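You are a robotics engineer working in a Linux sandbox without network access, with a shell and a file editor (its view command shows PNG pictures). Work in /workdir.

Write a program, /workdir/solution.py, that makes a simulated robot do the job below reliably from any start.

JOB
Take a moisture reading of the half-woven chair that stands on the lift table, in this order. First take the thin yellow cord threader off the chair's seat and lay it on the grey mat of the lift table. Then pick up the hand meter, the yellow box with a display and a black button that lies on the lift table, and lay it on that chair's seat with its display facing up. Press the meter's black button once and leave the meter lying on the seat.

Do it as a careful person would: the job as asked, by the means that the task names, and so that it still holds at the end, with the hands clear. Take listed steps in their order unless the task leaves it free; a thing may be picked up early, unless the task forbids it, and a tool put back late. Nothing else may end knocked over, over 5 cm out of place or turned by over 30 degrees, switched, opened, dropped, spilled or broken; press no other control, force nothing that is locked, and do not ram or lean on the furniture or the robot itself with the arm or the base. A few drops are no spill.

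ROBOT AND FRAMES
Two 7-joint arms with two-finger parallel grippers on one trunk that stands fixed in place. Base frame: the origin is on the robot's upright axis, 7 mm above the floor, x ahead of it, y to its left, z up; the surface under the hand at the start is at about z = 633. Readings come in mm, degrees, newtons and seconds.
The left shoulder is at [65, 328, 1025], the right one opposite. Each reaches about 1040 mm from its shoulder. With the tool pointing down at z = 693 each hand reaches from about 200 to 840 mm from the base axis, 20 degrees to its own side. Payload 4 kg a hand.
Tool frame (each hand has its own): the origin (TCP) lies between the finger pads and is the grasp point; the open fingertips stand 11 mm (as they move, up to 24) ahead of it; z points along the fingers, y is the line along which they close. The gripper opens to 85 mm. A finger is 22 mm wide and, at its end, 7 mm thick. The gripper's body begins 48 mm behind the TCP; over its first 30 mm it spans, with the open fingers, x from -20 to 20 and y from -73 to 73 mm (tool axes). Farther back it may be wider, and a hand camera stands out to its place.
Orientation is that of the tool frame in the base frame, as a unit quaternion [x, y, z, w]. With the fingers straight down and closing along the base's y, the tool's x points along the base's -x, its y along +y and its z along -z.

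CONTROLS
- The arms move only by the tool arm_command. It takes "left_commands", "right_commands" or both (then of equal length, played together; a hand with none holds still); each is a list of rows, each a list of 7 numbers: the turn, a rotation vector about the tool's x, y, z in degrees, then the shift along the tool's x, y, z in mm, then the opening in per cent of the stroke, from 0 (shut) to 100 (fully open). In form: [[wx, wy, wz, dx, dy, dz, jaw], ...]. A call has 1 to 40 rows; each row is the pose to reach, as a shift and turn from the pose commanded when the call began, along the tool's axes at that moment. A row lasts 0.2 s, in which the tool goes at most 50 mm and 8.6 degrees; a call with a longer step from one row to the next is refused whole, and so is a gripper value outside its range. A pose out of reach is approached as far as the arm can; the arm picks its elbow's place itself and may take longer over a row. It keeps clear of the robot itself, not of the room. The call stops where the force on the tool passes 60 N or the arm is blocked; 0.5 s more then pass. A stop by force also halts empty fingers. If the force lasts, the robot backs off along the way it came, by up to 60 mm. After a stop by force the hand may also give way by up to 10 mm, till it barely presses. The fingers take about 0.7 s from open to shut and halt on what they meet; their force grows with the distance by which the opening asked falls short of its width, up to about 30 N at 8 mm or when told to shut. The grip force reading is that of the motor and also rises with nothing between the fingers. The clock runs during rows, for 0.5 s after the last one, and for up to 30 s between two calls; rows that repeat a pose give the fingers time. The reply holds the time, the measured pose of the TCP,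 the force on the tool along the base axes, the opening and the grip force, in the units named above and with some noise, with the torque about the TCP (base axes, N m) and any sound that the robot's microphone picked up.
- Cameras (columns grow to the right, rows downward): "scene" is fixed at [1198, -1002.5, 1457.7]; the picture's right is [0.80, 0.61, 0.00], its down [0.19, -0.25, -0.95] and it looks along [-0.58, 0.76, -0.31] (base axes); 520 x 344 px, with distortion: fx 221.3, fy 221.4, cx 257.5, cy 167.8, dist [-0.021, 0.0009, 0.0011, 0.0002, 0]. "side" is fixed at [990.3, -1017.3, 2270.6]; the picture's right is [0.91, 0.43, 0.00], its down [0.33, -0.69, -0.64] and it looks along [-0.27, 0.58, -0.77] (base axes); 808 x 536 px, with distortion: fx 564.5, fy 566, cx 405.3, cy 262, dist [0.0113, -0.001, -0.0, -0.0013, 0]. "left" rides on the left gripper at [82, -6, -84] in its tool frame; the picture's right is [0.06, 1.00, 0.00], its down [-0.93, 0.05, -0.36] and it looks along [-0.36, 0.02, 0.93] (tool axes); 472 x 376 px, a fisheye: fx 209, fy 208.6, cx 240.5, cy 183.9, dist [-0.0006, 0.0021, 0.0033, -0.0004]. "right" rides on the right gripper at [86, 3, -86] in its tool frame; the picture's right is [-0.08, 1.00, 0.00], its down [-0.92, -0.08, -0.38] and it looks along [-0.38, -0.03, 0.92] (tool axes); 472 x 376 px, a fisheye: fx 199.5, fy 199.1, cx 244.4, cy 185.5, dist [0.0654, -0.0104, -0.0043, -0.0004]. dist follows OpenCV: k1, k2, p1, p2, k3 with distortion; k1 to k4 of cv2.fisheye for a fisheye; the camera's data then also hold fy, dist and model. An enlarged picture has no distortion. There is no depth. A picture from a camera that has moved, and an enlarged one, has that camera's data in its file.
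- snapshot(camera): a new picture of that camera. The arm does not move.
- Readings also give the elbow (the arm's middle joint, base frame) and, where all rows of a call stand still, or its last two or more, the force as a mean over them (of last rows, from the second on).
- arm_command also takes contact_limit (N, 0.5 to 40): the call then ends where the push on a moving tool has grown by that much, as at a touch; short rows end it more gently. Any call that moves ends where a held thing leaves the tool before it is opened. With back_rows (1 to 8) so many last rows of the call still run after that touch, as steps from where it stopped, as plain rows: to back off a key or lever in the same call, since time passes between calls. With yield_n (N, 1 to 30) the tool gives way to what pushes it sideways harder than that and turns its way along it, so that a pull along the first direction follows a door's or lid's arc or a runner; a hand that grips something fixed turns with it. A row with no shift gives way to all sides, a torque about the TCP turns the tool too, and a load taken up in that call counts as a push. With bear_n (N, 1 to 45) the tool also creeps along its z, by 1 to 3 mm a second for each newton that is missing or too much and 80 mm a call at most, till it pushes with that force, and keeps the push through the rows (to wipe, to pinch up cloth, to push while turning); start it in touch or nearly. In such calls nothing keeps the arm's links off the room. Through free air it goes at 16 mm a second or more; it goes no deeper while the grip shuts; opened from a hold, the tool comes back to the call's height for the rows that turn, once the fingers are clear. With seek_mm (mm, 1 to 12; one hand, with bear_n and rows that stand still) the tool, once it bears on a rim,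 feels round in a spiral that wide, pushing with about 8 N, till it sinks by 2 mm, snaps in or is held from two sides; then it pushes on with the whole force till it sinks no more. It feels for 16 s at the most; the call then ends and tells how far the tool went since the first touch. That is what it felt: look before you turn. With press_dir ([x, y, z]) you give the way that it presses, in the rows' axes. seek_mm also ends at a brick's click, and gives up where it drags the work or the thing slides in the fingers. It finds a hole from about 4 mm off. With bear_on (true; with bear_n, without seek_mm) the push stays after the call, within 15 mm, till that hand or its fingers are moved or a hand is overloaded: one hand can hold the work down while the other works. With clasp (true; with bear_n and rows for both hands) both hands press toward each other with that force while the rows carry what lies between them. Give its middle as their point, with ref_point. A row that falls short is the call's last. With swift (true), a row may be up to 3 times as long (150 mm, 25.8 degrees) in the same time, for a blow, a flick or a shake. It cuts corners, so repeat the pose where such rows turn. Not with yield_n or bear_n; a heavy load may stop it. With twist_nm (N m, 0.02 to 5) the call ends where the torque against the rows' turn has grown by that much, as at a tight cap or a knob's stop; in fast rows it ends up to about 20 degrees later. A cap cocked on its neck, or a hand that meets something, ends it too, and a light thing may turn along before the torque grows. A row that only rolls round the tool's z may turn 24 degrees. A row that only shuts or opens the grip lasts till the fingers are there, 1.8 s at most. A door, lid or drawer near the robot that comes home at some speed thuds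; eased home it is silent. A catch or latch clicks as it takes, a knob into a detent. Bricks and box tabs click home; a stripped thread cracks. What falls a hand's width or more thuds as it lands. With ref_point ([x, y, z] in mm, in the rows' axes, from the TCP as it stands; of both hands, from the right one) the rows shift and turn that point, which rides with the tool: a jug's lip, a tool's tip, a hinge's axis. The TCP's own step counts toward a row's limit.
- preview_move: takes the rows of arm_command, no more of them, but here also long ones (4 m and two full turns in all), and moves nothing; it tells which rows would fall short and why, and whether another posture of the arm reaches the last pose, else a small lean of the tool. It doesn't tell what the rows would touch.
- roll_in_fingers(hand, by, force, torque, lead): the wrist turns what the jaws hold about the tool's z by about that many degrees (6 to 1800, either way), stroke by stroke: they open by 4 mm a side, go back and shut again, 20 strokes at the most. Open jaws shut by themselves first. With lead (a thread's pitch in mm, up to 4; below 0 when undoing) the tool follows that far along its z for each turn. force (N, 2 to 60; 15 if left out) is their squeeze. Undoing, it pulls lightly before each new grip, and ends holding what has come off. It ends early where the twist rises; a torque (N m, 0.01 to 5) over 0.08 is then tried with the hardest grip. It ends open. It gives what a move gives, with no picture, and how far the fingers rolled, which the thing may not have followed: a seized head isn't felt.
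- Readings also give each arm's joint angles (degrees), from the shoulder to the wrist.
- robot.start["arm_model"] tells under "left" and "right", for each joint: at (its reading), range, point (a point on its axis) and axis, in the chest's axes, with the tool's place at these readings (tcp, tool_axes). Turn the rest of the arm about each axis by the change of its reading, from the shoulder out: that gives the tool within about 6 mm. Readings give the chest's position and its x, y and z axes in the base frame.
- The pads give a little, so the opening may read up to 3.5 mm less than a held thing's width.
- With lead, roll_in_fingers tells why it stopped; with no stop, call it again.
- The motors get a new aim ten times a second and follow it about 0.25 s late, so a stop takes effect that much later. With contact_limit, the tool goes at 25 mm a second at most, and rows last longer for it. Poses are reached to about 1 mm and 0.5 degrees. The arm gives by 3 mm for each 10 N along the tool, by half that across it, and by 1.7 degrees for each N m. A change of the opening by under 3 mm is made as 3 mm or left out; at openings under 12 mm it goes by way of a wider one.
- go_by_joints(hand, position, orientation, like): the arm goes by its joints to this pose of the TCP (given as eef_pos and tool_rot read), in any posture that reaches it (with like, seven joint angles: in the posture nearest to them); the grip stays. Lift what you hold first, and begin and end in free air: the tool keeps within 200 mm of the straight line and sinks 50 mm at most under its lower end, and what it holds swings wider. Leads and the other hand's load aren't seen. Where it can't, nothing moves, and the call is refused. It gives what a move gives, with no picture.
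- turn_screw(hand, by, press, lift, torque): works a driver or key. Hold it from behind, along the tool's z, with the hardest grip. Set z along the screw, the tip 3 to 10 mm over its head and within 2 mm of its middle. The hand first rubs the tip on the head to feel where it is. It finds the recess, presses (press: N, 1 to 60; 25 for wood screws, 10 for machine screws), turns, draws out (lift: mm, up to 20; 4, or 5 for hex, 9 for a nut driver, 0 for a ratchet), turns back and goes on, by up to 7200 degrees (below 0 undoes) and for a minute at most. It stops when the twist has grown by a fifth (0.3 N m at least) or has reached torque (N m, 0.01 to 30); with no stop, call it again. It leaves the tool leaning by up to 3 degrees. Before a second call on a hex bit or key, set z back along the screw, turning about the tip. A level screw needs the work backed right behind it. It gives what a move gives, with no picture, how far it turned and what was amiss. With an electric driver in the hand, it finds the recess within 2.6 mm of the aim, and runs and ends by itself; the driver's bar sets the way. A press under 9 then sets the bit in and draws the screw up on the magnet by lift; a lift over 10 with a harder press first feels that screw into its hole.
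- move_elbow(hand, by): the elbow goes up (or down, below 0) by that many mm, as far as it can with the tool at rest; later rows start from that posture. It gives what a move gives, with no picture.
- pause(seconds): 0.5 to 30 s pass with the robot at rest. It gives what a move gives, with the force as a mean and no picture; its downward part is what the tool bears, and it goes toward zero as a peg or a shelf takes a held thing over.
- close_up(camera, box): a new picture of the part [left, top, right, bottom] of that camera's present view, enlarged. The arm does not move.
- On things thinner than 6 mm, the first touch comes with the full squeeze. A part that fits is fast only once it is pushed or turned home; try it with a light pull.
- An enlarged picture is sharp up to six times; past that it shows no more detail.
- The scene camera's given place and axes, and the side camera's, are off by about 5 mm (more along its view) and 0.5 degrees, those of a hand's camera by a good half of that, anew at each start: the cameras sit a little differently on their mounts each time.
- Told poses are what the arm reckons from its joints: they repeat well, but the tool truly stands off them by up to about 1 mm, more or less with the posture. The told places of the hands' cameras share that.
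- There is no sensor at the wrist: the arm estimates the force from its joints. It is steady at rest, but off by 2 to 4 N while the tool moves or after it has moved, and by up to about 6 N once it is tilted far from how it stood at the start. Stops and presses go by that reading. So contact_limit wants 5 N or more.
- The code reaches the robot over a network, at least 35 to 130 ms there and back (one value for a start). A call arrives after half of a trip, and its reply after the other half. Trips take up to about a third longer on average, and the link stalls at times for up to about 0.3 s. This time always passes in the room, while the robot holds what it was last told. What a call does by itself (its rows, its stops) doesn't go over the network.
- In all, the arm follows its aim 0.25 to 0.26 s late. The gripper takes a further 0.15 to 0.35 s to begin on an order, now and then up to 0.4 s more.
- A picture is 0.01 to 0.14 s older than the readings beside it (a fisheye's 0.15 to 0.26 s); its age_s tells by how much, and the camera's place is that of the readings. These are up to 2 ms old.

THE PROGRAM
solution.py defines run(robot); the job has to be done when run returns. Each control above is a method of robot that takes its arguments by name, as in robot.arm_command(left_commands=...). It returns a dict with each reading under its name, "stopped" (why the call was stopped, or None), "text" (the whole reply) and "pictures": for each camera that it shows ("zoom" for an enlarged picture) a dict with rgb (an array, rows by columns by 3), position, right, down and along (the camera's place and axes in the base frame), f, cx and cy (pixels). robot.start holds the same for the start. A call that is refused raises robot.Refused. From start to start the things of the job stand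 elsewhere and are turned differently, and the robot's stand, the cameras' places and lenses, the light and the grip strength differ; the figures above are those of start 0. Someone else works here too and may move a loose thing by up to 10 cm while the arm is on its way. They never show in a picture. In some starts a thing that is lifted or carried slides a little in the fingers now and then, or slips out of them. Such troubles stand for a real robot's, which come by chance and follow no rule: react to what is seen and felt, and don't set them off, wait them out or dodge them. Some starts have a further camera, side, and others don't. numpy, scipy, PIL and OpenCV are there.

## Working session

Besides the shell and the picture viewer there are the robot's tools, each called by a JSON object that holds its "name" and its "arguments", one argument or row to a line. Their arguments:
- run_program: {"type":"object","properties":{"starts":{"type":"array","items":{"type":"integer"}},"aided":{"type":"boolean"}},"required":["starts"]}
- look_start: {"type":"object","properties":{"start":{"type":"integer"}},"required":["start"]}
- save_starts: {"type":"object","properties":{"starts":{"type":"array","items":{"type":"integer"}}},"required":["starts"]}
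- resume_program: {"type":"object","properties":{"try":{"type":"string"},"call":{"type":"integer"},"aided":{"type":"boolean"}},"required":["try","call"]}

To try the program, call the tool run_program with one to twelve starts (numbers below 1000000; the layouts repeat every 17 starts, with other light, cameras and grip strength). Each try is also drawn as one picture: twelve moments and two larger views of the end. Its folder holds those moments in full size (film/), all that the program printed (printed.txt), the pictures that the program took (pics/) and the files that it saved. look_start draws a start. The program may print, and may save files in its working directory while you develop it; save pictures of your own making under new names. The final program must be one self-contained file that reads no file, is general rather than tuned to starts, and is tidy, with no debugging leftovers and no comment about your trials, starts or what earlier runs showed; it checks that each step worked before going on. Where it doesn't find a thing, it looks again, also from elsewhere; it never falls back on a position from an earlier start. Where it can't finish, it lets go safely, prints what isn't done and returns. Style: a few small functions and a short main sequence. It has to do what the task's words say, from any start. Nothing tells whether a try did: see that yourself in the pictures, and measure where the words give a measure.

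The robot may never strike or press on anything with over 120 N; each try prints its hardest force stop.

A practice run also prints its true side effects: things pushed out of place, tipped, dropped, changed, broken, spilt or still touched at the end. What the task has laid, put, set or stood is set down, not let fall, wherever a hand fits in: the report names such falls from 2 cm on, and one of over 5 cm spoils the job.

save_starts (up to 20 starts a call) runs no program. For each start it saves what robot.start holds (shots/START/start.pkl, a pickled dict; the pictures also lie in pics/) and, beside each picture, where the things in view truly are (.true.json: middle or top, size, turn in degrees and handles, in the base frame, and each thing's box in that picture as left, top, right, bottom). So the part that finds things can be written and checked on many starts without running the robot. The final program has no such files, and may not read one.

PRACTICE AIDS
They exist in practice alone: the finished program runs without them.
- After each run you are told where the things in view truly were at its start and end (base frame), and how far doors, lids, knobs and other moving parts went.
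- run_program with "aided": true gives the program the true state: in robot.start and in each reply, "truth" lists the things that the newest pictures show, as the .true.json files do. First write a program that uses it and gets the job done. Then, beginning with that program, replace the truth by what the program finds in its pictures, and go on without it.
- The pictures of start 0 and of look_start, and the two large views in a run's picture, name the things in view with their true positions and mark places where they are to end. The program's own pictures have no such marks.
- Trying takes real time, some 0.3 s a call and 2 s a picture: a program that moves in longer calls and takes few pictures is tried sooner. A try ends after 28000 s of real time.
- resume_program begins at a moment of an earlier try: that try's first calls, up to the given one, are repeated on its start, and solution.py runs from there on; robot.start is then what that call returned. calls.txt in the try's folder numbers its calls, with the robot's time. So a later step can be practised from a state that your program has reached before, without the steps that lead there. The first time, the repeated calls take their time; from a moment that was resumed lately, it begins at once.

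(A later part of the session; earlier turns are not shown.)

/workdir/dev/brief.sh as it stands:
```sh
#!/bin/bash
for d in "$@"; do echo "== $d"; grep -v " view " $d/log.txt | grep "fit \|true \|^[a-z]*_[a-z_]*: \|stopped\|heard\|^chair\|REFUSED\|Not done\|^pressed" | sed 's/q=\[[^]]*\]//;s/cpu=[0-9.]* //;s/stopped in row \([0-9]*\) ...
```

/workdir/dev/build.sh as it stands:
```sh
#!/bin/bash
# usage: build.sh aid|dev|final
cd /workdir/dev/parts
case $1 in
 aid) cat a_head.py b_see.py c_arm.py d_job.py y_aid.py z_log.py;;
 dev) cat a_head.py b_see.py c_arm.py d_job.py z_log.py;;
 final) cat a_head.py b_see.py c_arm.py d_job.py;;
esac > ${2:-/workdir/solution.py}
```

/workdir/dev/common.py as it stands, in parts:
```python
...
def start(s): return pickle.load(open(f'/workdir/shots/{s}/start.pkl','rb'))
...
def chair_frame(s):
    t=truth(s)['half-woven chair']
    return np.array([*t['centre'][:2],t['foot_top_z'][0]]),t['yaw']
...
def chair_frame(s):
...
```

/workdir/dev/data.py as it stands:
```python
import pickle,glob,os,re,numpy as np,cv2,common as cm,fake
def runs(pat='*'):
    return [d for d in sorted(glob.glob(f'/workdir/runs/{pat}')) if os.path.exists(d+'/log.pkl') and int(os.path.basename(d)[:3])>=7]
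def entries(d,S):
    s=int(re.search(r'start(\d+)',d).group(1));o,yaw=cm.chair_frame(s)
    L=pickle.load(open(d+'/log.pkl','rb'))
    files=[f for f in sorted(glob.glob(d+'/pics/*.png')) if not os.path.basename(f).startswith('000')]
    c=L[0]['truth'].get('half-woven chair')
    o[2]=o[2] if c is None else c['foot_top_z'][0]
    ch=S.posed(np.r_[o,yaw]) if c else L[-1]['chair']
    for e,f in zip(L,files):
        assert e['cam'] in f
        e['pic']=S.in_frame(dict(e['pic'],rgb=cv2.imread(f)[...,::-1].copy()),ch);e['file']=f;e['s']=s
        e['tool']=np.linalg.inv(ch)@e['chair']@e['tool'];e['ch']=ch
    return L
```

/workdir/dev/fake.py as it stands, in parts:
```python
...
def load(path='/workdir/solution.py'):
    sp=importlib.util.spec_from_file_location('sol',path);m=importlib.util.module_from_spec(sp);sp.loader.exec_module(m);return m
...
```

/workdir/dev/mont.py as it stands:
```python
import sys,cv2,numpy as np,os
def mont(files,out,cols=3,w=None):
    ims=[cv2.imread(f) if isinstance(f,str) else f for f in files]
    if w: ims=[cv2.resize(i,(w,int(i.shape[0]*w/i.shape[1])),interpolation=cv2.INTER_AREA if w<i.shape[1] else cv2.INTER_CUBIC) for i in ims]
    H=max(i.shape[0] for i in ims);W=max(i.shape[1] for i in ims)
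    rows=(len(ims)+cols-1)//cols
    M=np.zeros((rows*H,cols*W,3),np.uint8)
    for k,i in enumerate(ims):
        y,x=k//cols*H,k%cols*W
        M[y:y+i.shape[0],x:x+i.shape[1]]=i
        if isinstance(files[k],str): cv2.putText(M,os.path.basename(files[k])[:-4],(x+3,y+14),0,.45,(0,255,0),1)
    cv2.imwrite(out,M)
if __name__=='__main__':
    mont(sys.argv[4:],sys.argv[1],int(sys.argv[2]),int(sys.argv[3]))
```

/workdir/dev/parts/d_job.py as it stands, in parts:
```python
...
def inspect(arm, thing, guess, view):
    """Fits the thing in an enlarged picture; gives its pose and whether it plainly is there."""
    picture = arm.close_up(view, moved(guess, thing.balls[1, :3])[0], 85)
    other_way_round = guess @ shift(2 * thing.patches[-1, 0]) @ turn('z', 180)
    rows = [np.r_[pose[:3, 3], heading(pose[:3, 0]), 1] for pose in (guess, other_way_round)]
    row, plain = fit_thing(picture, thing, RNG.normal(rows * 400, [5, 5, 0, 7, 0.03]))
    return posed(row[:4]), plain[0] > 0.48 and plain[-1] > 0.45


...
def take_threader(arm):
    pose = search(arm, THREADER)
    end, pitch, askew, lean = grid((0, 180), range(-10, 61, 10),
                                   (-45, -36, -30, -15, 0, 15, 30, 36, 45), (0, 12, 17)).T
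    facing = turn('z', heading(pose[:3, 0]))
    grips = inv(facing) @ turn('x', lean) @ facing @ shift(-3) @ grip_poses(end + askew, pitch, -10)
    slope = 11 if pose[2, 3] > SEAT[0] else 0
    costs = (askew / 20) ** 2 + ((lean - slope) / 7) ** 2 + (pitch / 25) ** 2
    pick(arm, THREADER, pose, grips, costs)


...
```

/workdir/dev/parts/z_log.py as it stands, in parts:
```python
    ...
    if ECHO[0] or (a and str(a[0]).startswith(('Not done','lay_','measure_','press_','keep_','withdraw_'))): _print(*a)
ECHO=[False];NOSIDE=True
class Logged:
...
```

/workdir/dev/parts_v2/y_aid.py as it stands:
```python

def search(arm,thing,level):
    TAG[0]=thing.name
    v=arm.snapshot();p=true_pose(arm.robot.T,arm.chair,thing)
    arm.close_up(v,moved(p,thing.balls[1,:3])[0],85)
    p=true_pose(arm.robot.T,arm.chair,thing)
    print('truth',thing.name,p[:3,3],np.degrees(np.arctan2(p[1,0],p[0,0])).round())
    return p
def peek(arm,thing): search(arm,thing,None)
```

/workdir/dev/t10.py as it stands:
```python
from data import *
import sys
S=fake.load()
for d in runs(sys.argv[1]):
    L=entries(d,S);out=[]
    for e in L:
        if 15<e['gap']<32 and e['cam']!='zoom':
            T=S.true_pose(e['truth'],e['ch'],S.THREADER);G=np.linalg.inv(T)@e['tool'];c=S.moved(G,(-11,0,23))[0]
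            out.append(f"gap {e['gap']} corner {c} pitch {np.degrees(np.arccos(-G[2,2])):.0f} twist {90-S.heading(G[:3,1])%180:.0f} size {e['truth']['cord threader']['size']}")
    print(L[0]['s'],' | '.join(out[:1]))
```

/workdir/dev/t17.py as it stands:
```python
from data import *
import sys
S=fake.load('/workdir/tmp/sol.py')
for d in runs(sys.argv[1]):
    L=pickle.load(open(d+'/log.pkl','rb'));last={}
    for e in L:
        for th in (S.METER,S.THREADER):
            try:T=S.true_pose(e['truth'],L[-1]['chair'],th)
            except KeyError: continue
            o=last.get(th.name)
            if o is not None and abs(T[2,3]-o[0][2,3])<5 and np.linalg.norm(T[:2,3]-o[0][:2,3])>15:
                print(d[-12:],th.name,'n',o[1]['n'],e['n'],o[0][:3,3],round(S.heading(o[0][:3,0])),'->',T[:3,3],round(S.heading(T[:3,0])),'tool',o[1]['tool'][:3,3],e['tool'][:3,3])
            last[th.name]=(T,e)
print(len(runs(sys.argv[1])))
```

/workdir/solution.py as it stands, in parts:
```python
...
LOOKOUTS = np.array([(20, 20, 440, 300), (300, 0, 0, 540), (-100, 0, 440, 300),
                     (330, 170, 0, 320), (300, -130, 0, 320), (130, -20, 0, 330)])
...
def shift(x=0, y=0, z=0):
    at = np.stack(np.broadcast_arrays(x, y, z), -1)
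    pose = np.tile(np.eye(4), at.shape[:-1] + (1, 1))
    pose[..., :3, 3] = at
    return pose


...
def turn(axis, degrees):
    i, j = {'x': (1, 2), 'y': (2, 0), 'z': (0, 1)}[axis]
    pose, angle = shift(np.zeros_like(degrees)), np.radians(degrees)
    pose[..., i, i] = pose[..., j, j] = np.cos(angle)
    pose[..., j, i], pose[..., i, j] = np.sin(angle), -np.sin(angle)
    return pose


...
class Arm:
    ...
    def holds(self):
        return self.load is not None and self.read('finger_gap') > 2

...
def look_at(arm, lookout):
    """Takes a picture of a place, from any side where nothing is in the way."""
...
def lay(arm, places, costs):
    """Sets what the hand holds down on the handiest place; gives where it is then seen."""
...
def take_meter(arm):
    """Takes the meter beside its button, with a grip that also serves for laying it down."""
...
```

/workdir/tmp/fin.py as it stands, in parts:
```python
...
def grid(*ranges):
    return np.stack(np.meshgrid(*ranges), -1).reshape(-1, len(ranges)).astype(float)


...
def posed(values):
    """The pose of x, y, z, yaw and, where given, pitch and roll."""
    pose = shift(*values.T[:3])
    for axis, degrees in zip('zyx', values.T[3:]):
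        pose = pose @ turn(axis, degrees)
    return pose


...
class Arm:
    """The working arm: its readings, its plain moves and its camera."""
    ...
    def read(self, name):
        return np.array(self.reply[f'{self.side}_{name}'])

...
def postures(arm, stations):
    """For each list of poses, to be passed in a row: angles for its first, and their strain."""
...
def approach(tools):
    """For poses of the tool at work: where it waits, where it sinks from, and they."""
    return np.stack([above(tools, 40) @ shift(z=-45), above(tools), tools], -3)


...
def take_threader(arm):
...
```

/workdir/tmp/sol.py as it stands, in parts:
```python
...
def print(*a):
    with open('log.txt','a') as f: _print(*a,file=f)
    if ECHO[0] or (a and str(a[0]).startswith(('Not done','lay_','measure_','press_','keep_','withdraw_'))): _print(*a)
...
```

```bash
cd /workdir/dev && cat > t19.py <<'E'
import fake,numpy as np,common as cm,sys,time
from numpy.linalg import inv
np.set_printoptions(suppress=True,precision=1,linewidth=200)
S=fake.load('/workdir/tmp/fin.py')
class R: pass
G=S.grid((0, 180), range(-10, 61, 10),(-45, -36, -30, -15, 0, 15, 30, 36, 45), (0, 12, 17)).astype(int)
for s,side in ((0,'right'),(1,'right'),(3,'left')):
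  r=R();r.start=cm.start(s);o,yaw=cm.chair_frame(s)
  arm=S.Arm(r,side,S.posed(np.r_[o,yaw]))
  got={}
  S.pick=lambda a,t,p,g,c:got.update(g=g,c=c)
  for xy in ((-96,117),(-106,125),(-150,60),(-110,20),(-150,100),(-180,60),(-10,125)):
    out=[]
    for a in (11,-15,40):
        pose=S.posed(np.r_[xy,446,a]);S.search=lambda a,t:pose
        S.take_threader(arm)
        q,st=S.postures(arm,S.approach(pose@got['g']))
        tot=st+got['c'];out.append(f"{np.isfinite(tot).sum():3d}/{st[tot.argmin()]:.1f} {G[tot.argmin()]}")
    print(s,xy,' '.join(out))
E
time python3 t19.py
```

```text
0 (-96, 117)  25/2.8 [  0  40 -45  17]  39/2.0 [  0  30 -30  17]   0/inf [  0 -10 -45   0]
0 (-106, 125)  16/4.6 [  0  40 -45  17]  32/1.9 [  0  40 -36  12]   0/inf [  0 -10 -45   0]
0 (-150, 60)  35/1.9 [  0  40 -15  17]  43/1.9 [ 0 40  0 12]  19/3.6 [  0  40 -30  17]
0 (-110, 20)  48/2.0 [ 0 40  0 12]  53/1.8 [ 0 30  0 12]  34/2.0 [  0  40 -30  12]
0 (-150, 100)  29/2.8 [  0  40 -36  17]  38/3.0 [  0  40 -15  12]   3/6.9 [  0  50 -45  17]
0 (-180, 60)  26/1.8 [  0  40 -30  12]  32/2.4 [ 0 40  0 17]  16/3.0 [  0  50 -36  12]
0 (-10, 125)  11/4.3 [  0  40 -45  17]  43/2.1 [  0  40 -30  17]  12/1.9 [180  40  45  12]
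1 (-96, 117)  25/2.2 [  0  40 -45  17]  39/1.2 [  0  40 -30  12]   2/5.4 [180  50  45  12]
1 (-106, 125)  16/4.0 [  0  40 -45  17]  33/1.9 [  0  40 -36  12]   1/6.4 [180  50  45  17]
1 (-150, 60)  46/1.9 [  0  40 -15  12]  52/1.3 [ 0 40  0 12]  24/2.5 [  0  40 -30  17]
1 (-110, 20)  62/1.1 [ 0 40  0 12]  74/1.7 [ 0 30  0 12]  39/0.9 [  0  40 -30  12]
1 (-150, 100)  31/2.5 [  0  40 -36  17]  42/2.2 [  0  40 -15  17]   3/6.0 [  0  50 -45  17]
1 (-180, 60)  39/1.9 [  0  40 -15  17]  37/2.2 [ 0 40  0 12]  19/1.9 [  0  50 -36  12]
1 (-10, 125)  11/5.0 [  0  30 -45  17]  43/2.0 [  0  30 -36  17]  14/2.9 [180  40  36  12]
3 (-96, 117)  16/3.3 [  0  50 -36  17]   8/3.3 [  0  50 -15  17]   0/inf [  0 -10 -45   0]
3 (-106, 125)  10/5.4 [  0  50 -36  17]   5/5.4 [  0  50 -15  17]   0/inf [  0 -10 -45   0]
3 (-150, 60)  12/4.0 [ 0 60  0 12]   8/4.0 [ 0 60 15 12]  11/3.4 [  0  60 -30  12]
3 (-110, 20)  23/1.3 [ 0 50  0 12]  24/1.3 [ 0 50 15 12]  21/3.1 [  0  50 -15  12]
3 (-150, 100)   7/4.7 [  0  60 -30  12]   6/4.7 [ 0 60  0 12]   3/6.2 [  0  60 -45  12]
3 (-180, 60)   5/3.7 [  0  60 -15  12]   7/3.6 [ 0 60 15 12]   8/4.3 [  0  60 -30  12]
3 (-10, 125)   9/4.1 [  0  40 -45  17]  18/1.7 [  0  50 -30  12]   0/inf [  0 -10 -45   0]
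real	0m15.827s
user	0m25.074s
sys	0m0.428s
```

```bash
cd /workdir/dev && ./build.sh dev && cat >> /workdir/solution.py <<'E'
_lm=lay_meter_on_seat;DONE=[]
def lay_meter_on_seat(arm):
    if not DONE:
        if not arm.holds(): take_meter(arm)
        lay(arm,shift(262,121,13)@turn('z',np.array([-84.,96.,-70,110,-110,70])),np.array([0,0,2,2,2,2]));DONE.append(1)
        look_at(arm,LOOKOUTS[1])
    return _lm(arm)
E
```

```text
(no output)
```

{"name": "run_program", "arguments": {
  "starts": [1,7,14,12],
  "aided": true
}}

```text
start 1: the program ran to its end; ended at 206 s after 143 calls; force stops 0; side effects: none; picture: runs/013_start1/film.png
truly, at the start (base frame, mm): cord threader middle [846.0, -342.0, 1092.0], turned -128.0 degrees; lift table mat top [650.0, -231.0, 644.0], turned -142.0 degrees; moisture meter middle [514.0, -594.0, 657.0], turned 103.0 degrees; half-woven chair middle [715.0, -293.0, 1039.0], turned -139.0 degrees; moisture meter read button middle [530.0, -591.0, 675.0], slid to -0.0 (shut 0.0, open 4.0); dark tie cord middle [398.0, -435.0, 798.0]
truly, at the end (base frame, mm): cord threader middle [492.0, -428.0, 651.0], turned -59.0 degrees; lift table mat top [650.0, -231.0, 644.0], turned -142.0 degrees; moisture meter middle [620.0, -358.0, 1096.0], turned 130.0 degrees; half-woven chair middle [715.0, -293.0, 1039.0], turned -139.0 degrees; moisture meter read button middle [633.0, -347.0, 1114.0], slid to -0.0 (shut 0.0, open 4.0); dark tie cord middle [398.0, -435.0, 798.0]
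truly, parts that move: moisture meter read button slides from 0 (shut) to 4 (open) mm: -0 at the start, -0 to 4 on the way, -0 at the end; blue pliers handle turns from 0 (shut) to 110 (open) degrees: 62 at the start, 62 to 62 on the way, 62 at the end; air stapler trigger slides from 0 (shut) to 6 (open) mm: -0 at the start, -0 to -0 on the way, -0 at the end; lift table platform slides from -200 (shut) to 120 (open) mm: -0 at the start, -0 to -0 on the way, -0 at the end; lift table outer arms turns from -30 (shut) to 25 (open) degrees: -0 at the start, -0 to -0 on the way, -0 at the end; lift table inner arms turns from -60 (shut) to 50 (open) degrees: -0 at the start, -0 to -0 on the way, -0 at the end; lift table pump pedal turns from 0 (shut) to 30 (open) degrees: -0 at the start, -0 to -0 on the way, -0 at the end

start 7: the program ran to its end; ended at 220 s after 151 calls; force stops 0; side effects: none; picture: runs/013_start7/film.png
truly, at the start (base frame, mm): cord threader middle [775.0, -288.0, 1080.0], turned -125.0 degrees; lift table mat top [575.0, -185.0, 632.0], turned -139.0 degrees; moisture meter middle [460.0, -559.0, 645.0], turned 52.0 degrees; half-woven chair middle [642.0, -244.0, 1027.0], turned -137.0 degrees; moisture meter read button middle [474.0, -569.0, 663.0], slid to -0.0 (shut 0.0, open 4.0); dark tie cord middle [332.0, -399.0, 786.0]
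truly, at the end (base frame, mm): cord threader middle [449.0, -421.0, 639.0], turned -59.0 degrees; lift table mat top [575.0, -185.0, 632.0], turned -139.0 degrees; moisture meter middle [561.0, -305.0, 1084.0], turned -46.0 degrees; half-woven chair middle [642.0, -244.0, 1027.0], turned -137.0 degrees; moisture meter read button middle [549.0, -317.0, 1102.0], slid to -0.0 (shut 0.0, open 4.0); dark tie cord middle [332.0, -399.0, 786.0]
truly, parts that move: moisture meter read button slides from 0 (shut) to 4 (open) mm: -0 at the start, -0 to 4 on the way, -0 at the end; blue pliers handle turns from 0 (shut) to 110 (open) degrees: 62 at the start, 62 to 62 on the way, 62 at the end; air stapler trigger slides from 0 (shut) to 6 (open) mm: -0 at the start, -0 to -0 on the way, -0 at the end; lift table platform slides from -200 (shut) to 120 (open) mm: -0 at the start, -0 to -0 on the way, -0 at the end; lift table outer arms turns from -30 (shut) to 25 (open) degrees: -0 at the start, -0 to -0 on the way, -0 at the end; lift table inner arms turns from -60 (shut) to 50 (open) degrees: -0 at the start, -0 to -0 on the way, -0 at the end; lift table pump pedal turns from 0 (shut) to 30 (open) degrees: -0 at the start, -0 to -0 on the way, -0 at the end
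lay_meter_on_seat: the meter is no longer where it was

start 14: the program ran to its end; ended at 337 s after 232 calls; force stops 0; side effects: none; picture: runs/013_start14/film.png
truly, at the start (base frame, mm): cord threader middle [903.0, 301.0, 1097.0], turned -167.0 degrees; lift table mat top [822.0, 510.0, 648.0], turned 179.0 degrees; moisture meter middle [502.0, 300.0, 661.0], turned 149.0 degrees; half-woven chair middle [833.0, 422.0, 1043.0], turned -178.0 degrees; moisture meter read button middle [510.0, 315.0, 679.0], slid to -0.0 (shut 0.0, open 4.0); dark tie cord middle [498.0, 513.0, 802.0]
truly, at the end (base frame, mm): cord threader middle [577.0, 473.0, 656.0], turned -141.0 degrees; lift table mat top [822.0, 510.0, 648.0], turned 179.0 degrees; moisture meter middle [573.0, 286.0, 673.0], turned 162.0 degrees; half-woven chair middle [833.0, 422.0, 1043.0], turned -178.0 degrees; moisture meter read button middle [572.0, 302.0, 692.0], slid to -0.0 (shut 0.0, open 4.0); dark tie cord middle [498.0, 512.0, 802.0]
truly, parts that move: moisture meter read button slides from 0 (shut) to 4 (open) mm: -0 at the start, -0 to -0 on the way, -0 at the end; blue pliers handle turns from 0 (shut) to 110 (open) degrees: 62 at the start, 62 to 62 on the way, 62 at the end; air stapler trigger slides from 0 (shut) to 6 (open) mm: -0 at the start, -0 to -0 on the way, -0 at the end; lift table platform slides from -200 (shut) to 120 (open) mm: -0 at the start, -0 to -0 on the way, -0 at the end; lift table outer arms turns from -30 (shut) to 25 (open) degrees: -0 at the start, -0 to -0 on the way, -0 at the end; lift table inner arms turns from -60 (shut) to 50 (open) degrees: -0 at the start, -0 to -0 on the way, -0 at the end; lift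 table pump pedal turns from 0 (shut) to 30 (open) degrees: -0 at the start, -0 to -0 on the way, -0 at the end
lay_meter_on_seat: the meter is not to be seen
lay_meter_on_seat: the meter is not to be seen
lay_meter_on_seat: the meter is not to be seen
lay_meter_on_seat: the meter is not to be seen
lay_meter_on_seat: the meter is not to be seen
lay_meter_on_seat: the meter is not to be seen
Not done: lay meter on seat, press button, keep meter on seat

start 12: the program ran to its end; ended at 207 s after 133 calls; force stops 0; side effects: none; picture: runs/013_start12/film.png
truly, at the start (base frame, mm): cord threader middle [798.0, -140.0, 1088.0], turned -116.0 degrees; lift table mat top [585.0, -72.0, 639.0], turned -130.0 degrees; moisture meter middle [568.0, -486.0, 652.0], turned -50.0 degrees; half-woven chair middle [661.0, -119.0, 1035.0], turned -127.0 degrees; dark tie cord middle [380.0, -323.0, 794.0]
truly, at the end (base frame, mm): cord threader middle [470.0, -299.0, 647.0], turned -38.0 degrees; lift table mat top [585.0, -72.0, 639.0], turned -130.0 degrees; moisture meter middle [591.0, -191.0, 1091.0], turned -37.0 degrees; half-woven chair middle [661.0, -119.0, 1035.0], turned -127.0 degrees; moisture meter read button middle [581.0, -205.0, 1110.0], slid to -0.0 (shut 0.0, open 4.0); dark tie cord middle [380.0, -323.0, 794.0]
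truly, parts that move: moisture meter read button slides from 0 (shut) to 4 (open) mm: -0 at the start, -0 to 4 on the way, -0 at the end; blue pliers handle turns from 0 (shut) to 110 (open) degrees: 62 at the start, 62 to 62 on the way, 62 at the end; air stapler trigger slides from 0 (shut) to 6 (open) mm: -0 at the start, -0 to -0 on the way, -0 at the end; lift table platform slides from -200 (shut) to 120 (open) mm: -0 at the start, -0 to -0 on the way, -0 at the end; lift table outer arms turns from -30 (shut) to 25 (open) degrees: -0 at the start, -0 to -0 on the way, -0 at the end; lift table release valve turns from 0 (shut) to 90 (open) degrees: 0 at the start, 0 to 0 on the way, 0 at the end
```

```bash
cd /workdir/dev && W=120 ./brief.sh ../runs/013_start14 | sed -n '12,40p' | cut -c1-110; W=120 ./brief.sh ../runs/013_start7 | sed -n '12,34p'; python3 t10.py '013*'; python3 t17.py '013*'; cd ../runs; python3 ../dev/mont.py /workdir/tmp/m.png 4 300 $(ls 013_start14/pics/*zoom.png | sed -n 12,23p)
```

```text
 fit thr [234.9 -78.9 6. 37.4] 0.90 [87 76] err [-1.2 -3.8 -2.3 -0.1]
 fit meter [336. 104.3 13. 57.4] 0.98 [81 72 74] err [ 1.3 -3.2 -0.3 -0. ]
 fit meter [336.5 105.3 13. 57.5] 0.99 [81 51 71] err [ 1.7 -2.2 -0.3 0. ]
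 fit meter [335.6 103.9 13. 57.4] 0.96 [70 69 67] err [ 0.8 -3.5 -0.3 -0.1]
 fit meter [345.7 115.9 94.9 57.4] 0.95 [68 60 64] err [ 0.7 -3.4 0.6 -0.1]
75 t=115.3 arm_c p=[267.5 141.6 52.8] z=[-12. -33. -94.] gap=49.9 F=[ 0. -0.1 -0.8] touch
76 t=116.7 arm_c p=[267.1 141.4 52.5] z=[-12. -33. -94.] gap=49.9 F=[ 0.7 2.5 -1.1] touch
 true meter [265.6 122.7 25.3] in hand [ 7.9 -4.6 31.7]
 fit meter [268.3 120.9 13. 71.7] 1.04 [77 54 27] err [ 2.7 -1.7 -12.3 1.2]
 fit meter [268.4 121.3 13. 71.7] 1.04 [77 55 26] err [ 2.8 -1.4 -12.3 1.2]
 fit meter [267.5 122.7 13. 70.6] 1.00 [80 69 30] err [ 1.9 0.1 -12.3 0.1]
 fit meter [264.9 119.4 13. 71.3] 1.01 [78 62 32] err [ -0.6 -3.3 -12.3 0.8]
 fit meter [266.1 130. 13. 69.3] 0.98 [78 36 33] err [ 0.5 7.3 -12.3 -1.2]
 fit meter [252.9 86.4 13. 71.1] 0.98 [37 17 6] err [-12.6 -36.2 -12.3 0.6]
lay_meter_on_seat: the meter is not to be seen
 fit meter [268.1 124.5 13. 70.4] 1.00 [80 69 30] err [ 2.5 1.8 -12.3 -0.1]
 fit meter [267.3 120.7 13. 71.4] 1.01 [77 69 33] err [ 1.8 -1.9 -12.3 1. ]
 fit meter [267.1 129.4 13. 69.4] 0.98 [78 36 34] err [ 1.5 6.7 -12.3 -1.1]
 fit meter [264.8 115.2 13. 72.7] 1.05 [81 57 23] err [ -0.8 -7.5 -12.3 2.2]
lay_meter_on_seat: the meter is not to be seen
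 fit meter [264.8 115.1 13. 72.6] 1.05 [81 58 23] err [ -0.8 -7.6 -12.3 2.2]
 fit meter [267. 121.7 13. 70.9] 1.00 [80 70 28] err [ 1.4 -1. -12.3 0.4]
 fit meter [262.9 120.7 13. 71.1] 1.01 [78 67 34] err [ -2.7 -2. -12.3 0.6]
 fit meter [264.6 127.8 13. 69.7] 0.98 [75 33 31] err [ -1. 5.2 -12.3 -0.8]
 fit meter [264.6 118.3 13. 72.2] 1.04 [78 54 28] err [ -1. -4.4 -12.3 1.8]
lay_meter_on_seat: the meter is not to be seen
 fit meter [268.3 124.2 13. 70.8] 1.00 [80 70 31] err [ 2.8 1.5 -12.3 0.3]
 fit meter [267.6 120.2 13. 71.3] 1.02 [76 70 34] err [ 2. -2.4 -12.3 0.8]
 fit meter [266.9 130.6 13. 69.1] 0.98 [70 32 33] err [ 1.3 8. -12.3 -1.4]
 fit meter [352.3 109.9 13. -81.6] 0.98 [81 80 75] err [-0.1 -1.9 -0. 0. ]
 fit meter [353.6 110.5 13. -81.7] 1.00 [81 69 73] err [ 1.2 -1.4 -0. -0.1]
 fit meter [353.2 110.9 13. -81.6] 0.99 [80 72 69] err [ 0.8 -1. -0. -0. ]
 fit meter [351.6 124.6 93.3 -81. ] 0.97 [66 69 75] err [ 1. -1.4 0.2 0.6]
78 t=122.7 arm_c p=[260.1 129.5 31.4] z=[-12. 32. -94.] gap=50.0 F=[ 1.8 -1. -2.4] touch
 fit meter [262. 119.6 13. 109.4] 1.00 [81 73 68] err [-2. 0.1 -0. 0.1]
 fit meter [261.8 120. 13. 109.3] 0.99 [81 66 77] err [-2.1 0.5 -0. -0.1]
 fit meter [261.8 120.4 13. 109.6] 1.01 [79 63 71] err [-2.2 0.9 -0. 0.2]
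 true meter [298.4 144.2 13. ] in hand [-19.5 42.4 41.4]
 fit meter [269. 107.2 13. -85.7] 1.02 [11 8 25] err [-29.4 -37.1 -0. 167.9]
lay_meter_on_seat: the meter is no longer where it was
 fit meter [295.9 145.7 13. 106.4] 0.99 [72 65 75] err [-2.5 1.4 -0. -0. ]
 fit meter [296.9 143.9 13. 105.9] 1.00 [81 77 63] err [-1.5 -0.3 -0. -0.5]
 fit meter [295.9 144.2 13. 106.3] 0.99 [75 64 55] err [-2.4 -0.1 -0. -0.1]
 fit meter [296.3 139. 96.6 106.7] 0.97 [63 50 64] err [-2.2 1.8 0.5 0.3]
128 t=187.7 arm_c p=[ 99. -9.5 469.2] z=[-18. 0. -98.] gap=50.0 F=[ 0.1 -0.1 -2.1] touch
 fit meter [111.4 -12.2 451.6 180.2] 1.00 [79 77 68] err [-0.7 -2.9 -0.4 -0.2]
 fit meter [111. -11.5 453. 179.8] 0.99 [79 77 66] err [-1. -2.3 1. -0.6]
 fit meter [110.1 -10.3 453. 180. ] 0.97 [78 75 77] err [-1.9 -1.1 1. -0.3]
143 t=205.5 arm_c p=[114.8 -7. 495.6] z=[-15. 9. -98.] gap=0.0 F=[ 0.9 -1.7 14.8] heard: click
 fit meter [ 110.3 -10.5 453. -180. ] 0.96 [78 76 78] err [-1.7 -1.3 1. -0.4]
chair [ 643.5 -239.3 632. ] -136.4 ([642.0, -244.0], 632.0, -137.0)
1 gap 23.2 corner [16.3  1.7 -3.5] pitch 51 twist 7 size [102.0, 22.0, 14.0]
12 gap 23.7 corner [ 9.1  1.3 -2. ] pitch 59 twist 13 size [95.0, 20.0, 15.0]
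14 gap 22.0 corner [ 4.1  0.3 -2.3] pitch 56 twist 3 size [96.0, 20.0, 16.0]
7 gap 24.4 corner [-5.   1.1 -3.3] pitch 40 twist 2 size [110.0, 23.0, 15.0]
s/013_start7 meter n 98 100 [264.  119.4  13. ] 109 -> [298.4 144.2  13. ] 106 tool [267.2 104.5 108.8] [259.5 126.3  58.3]
4
```

View /workdir/tmp/m.png

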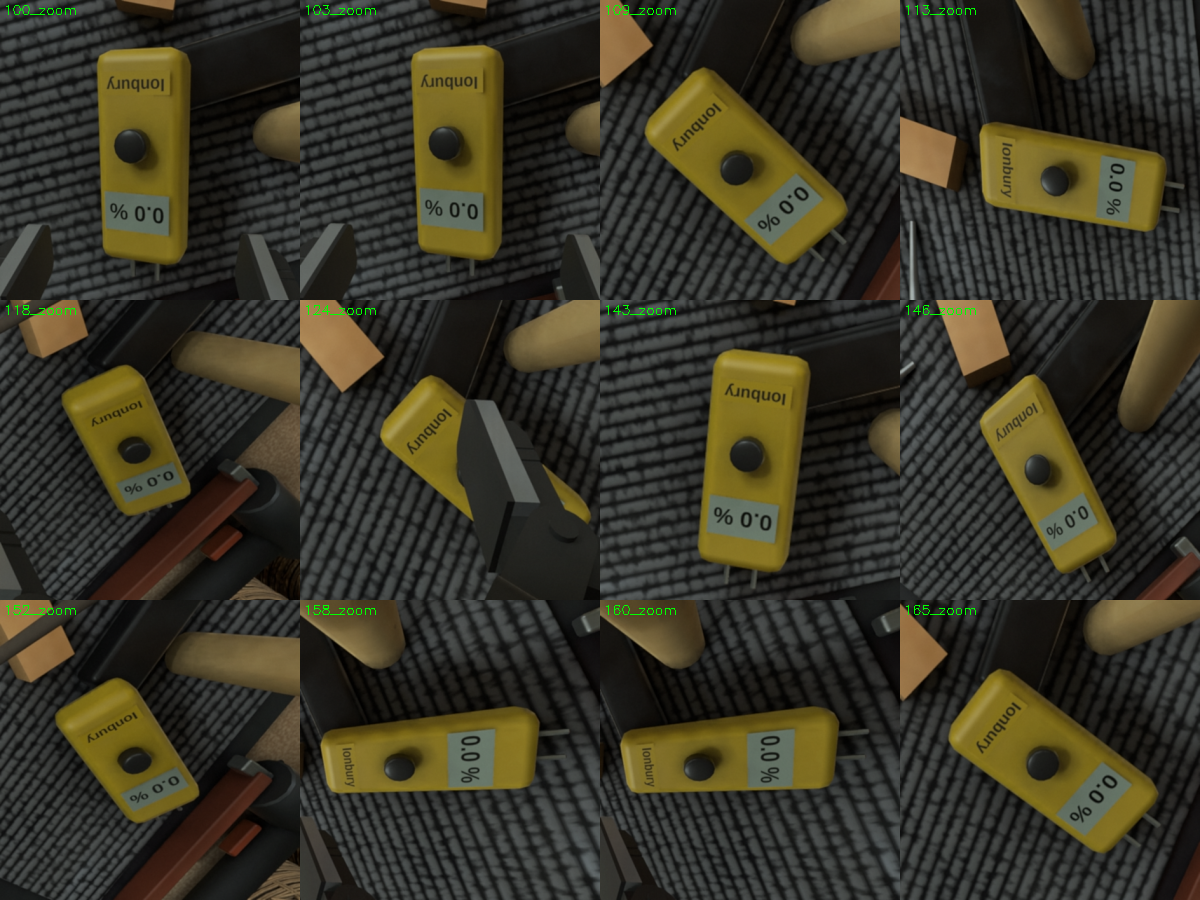

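```bash
cd /workdir/dev/parts && python3 - <<'E'
def sub(path, old, new, count=1):
    s=open(path).read()
    assert old in s, (path, old)
    open(path,'w').write(s.replace(old,new,count))
sub('d_job.py',"plain[0] > 0.48 and plain[-1] > 0.45","plain[0] > 0.48 and plain[1:].max() > 0.45")
sub('d_job.py',"(-45, -36, -30, -15, 0, 15, 30, 36, 45)","(-45, -37, -25, -12, 0, 12, 25, 37, 45)")
sub('d_job.py',"(askew / 20) ** 2 + ((lean","(askew / 17) ** 2 + ((lean")
sub('d_job.py',"facing @ shift(-3) @","facing @ shift(-7) @")
sub('z_log.py',"NOSIDE=True","NOSIDE=False")
E
cd .. && ./build.sh dev && python3 -c "import fake; fake.load()"
```

```text
(no output)
```

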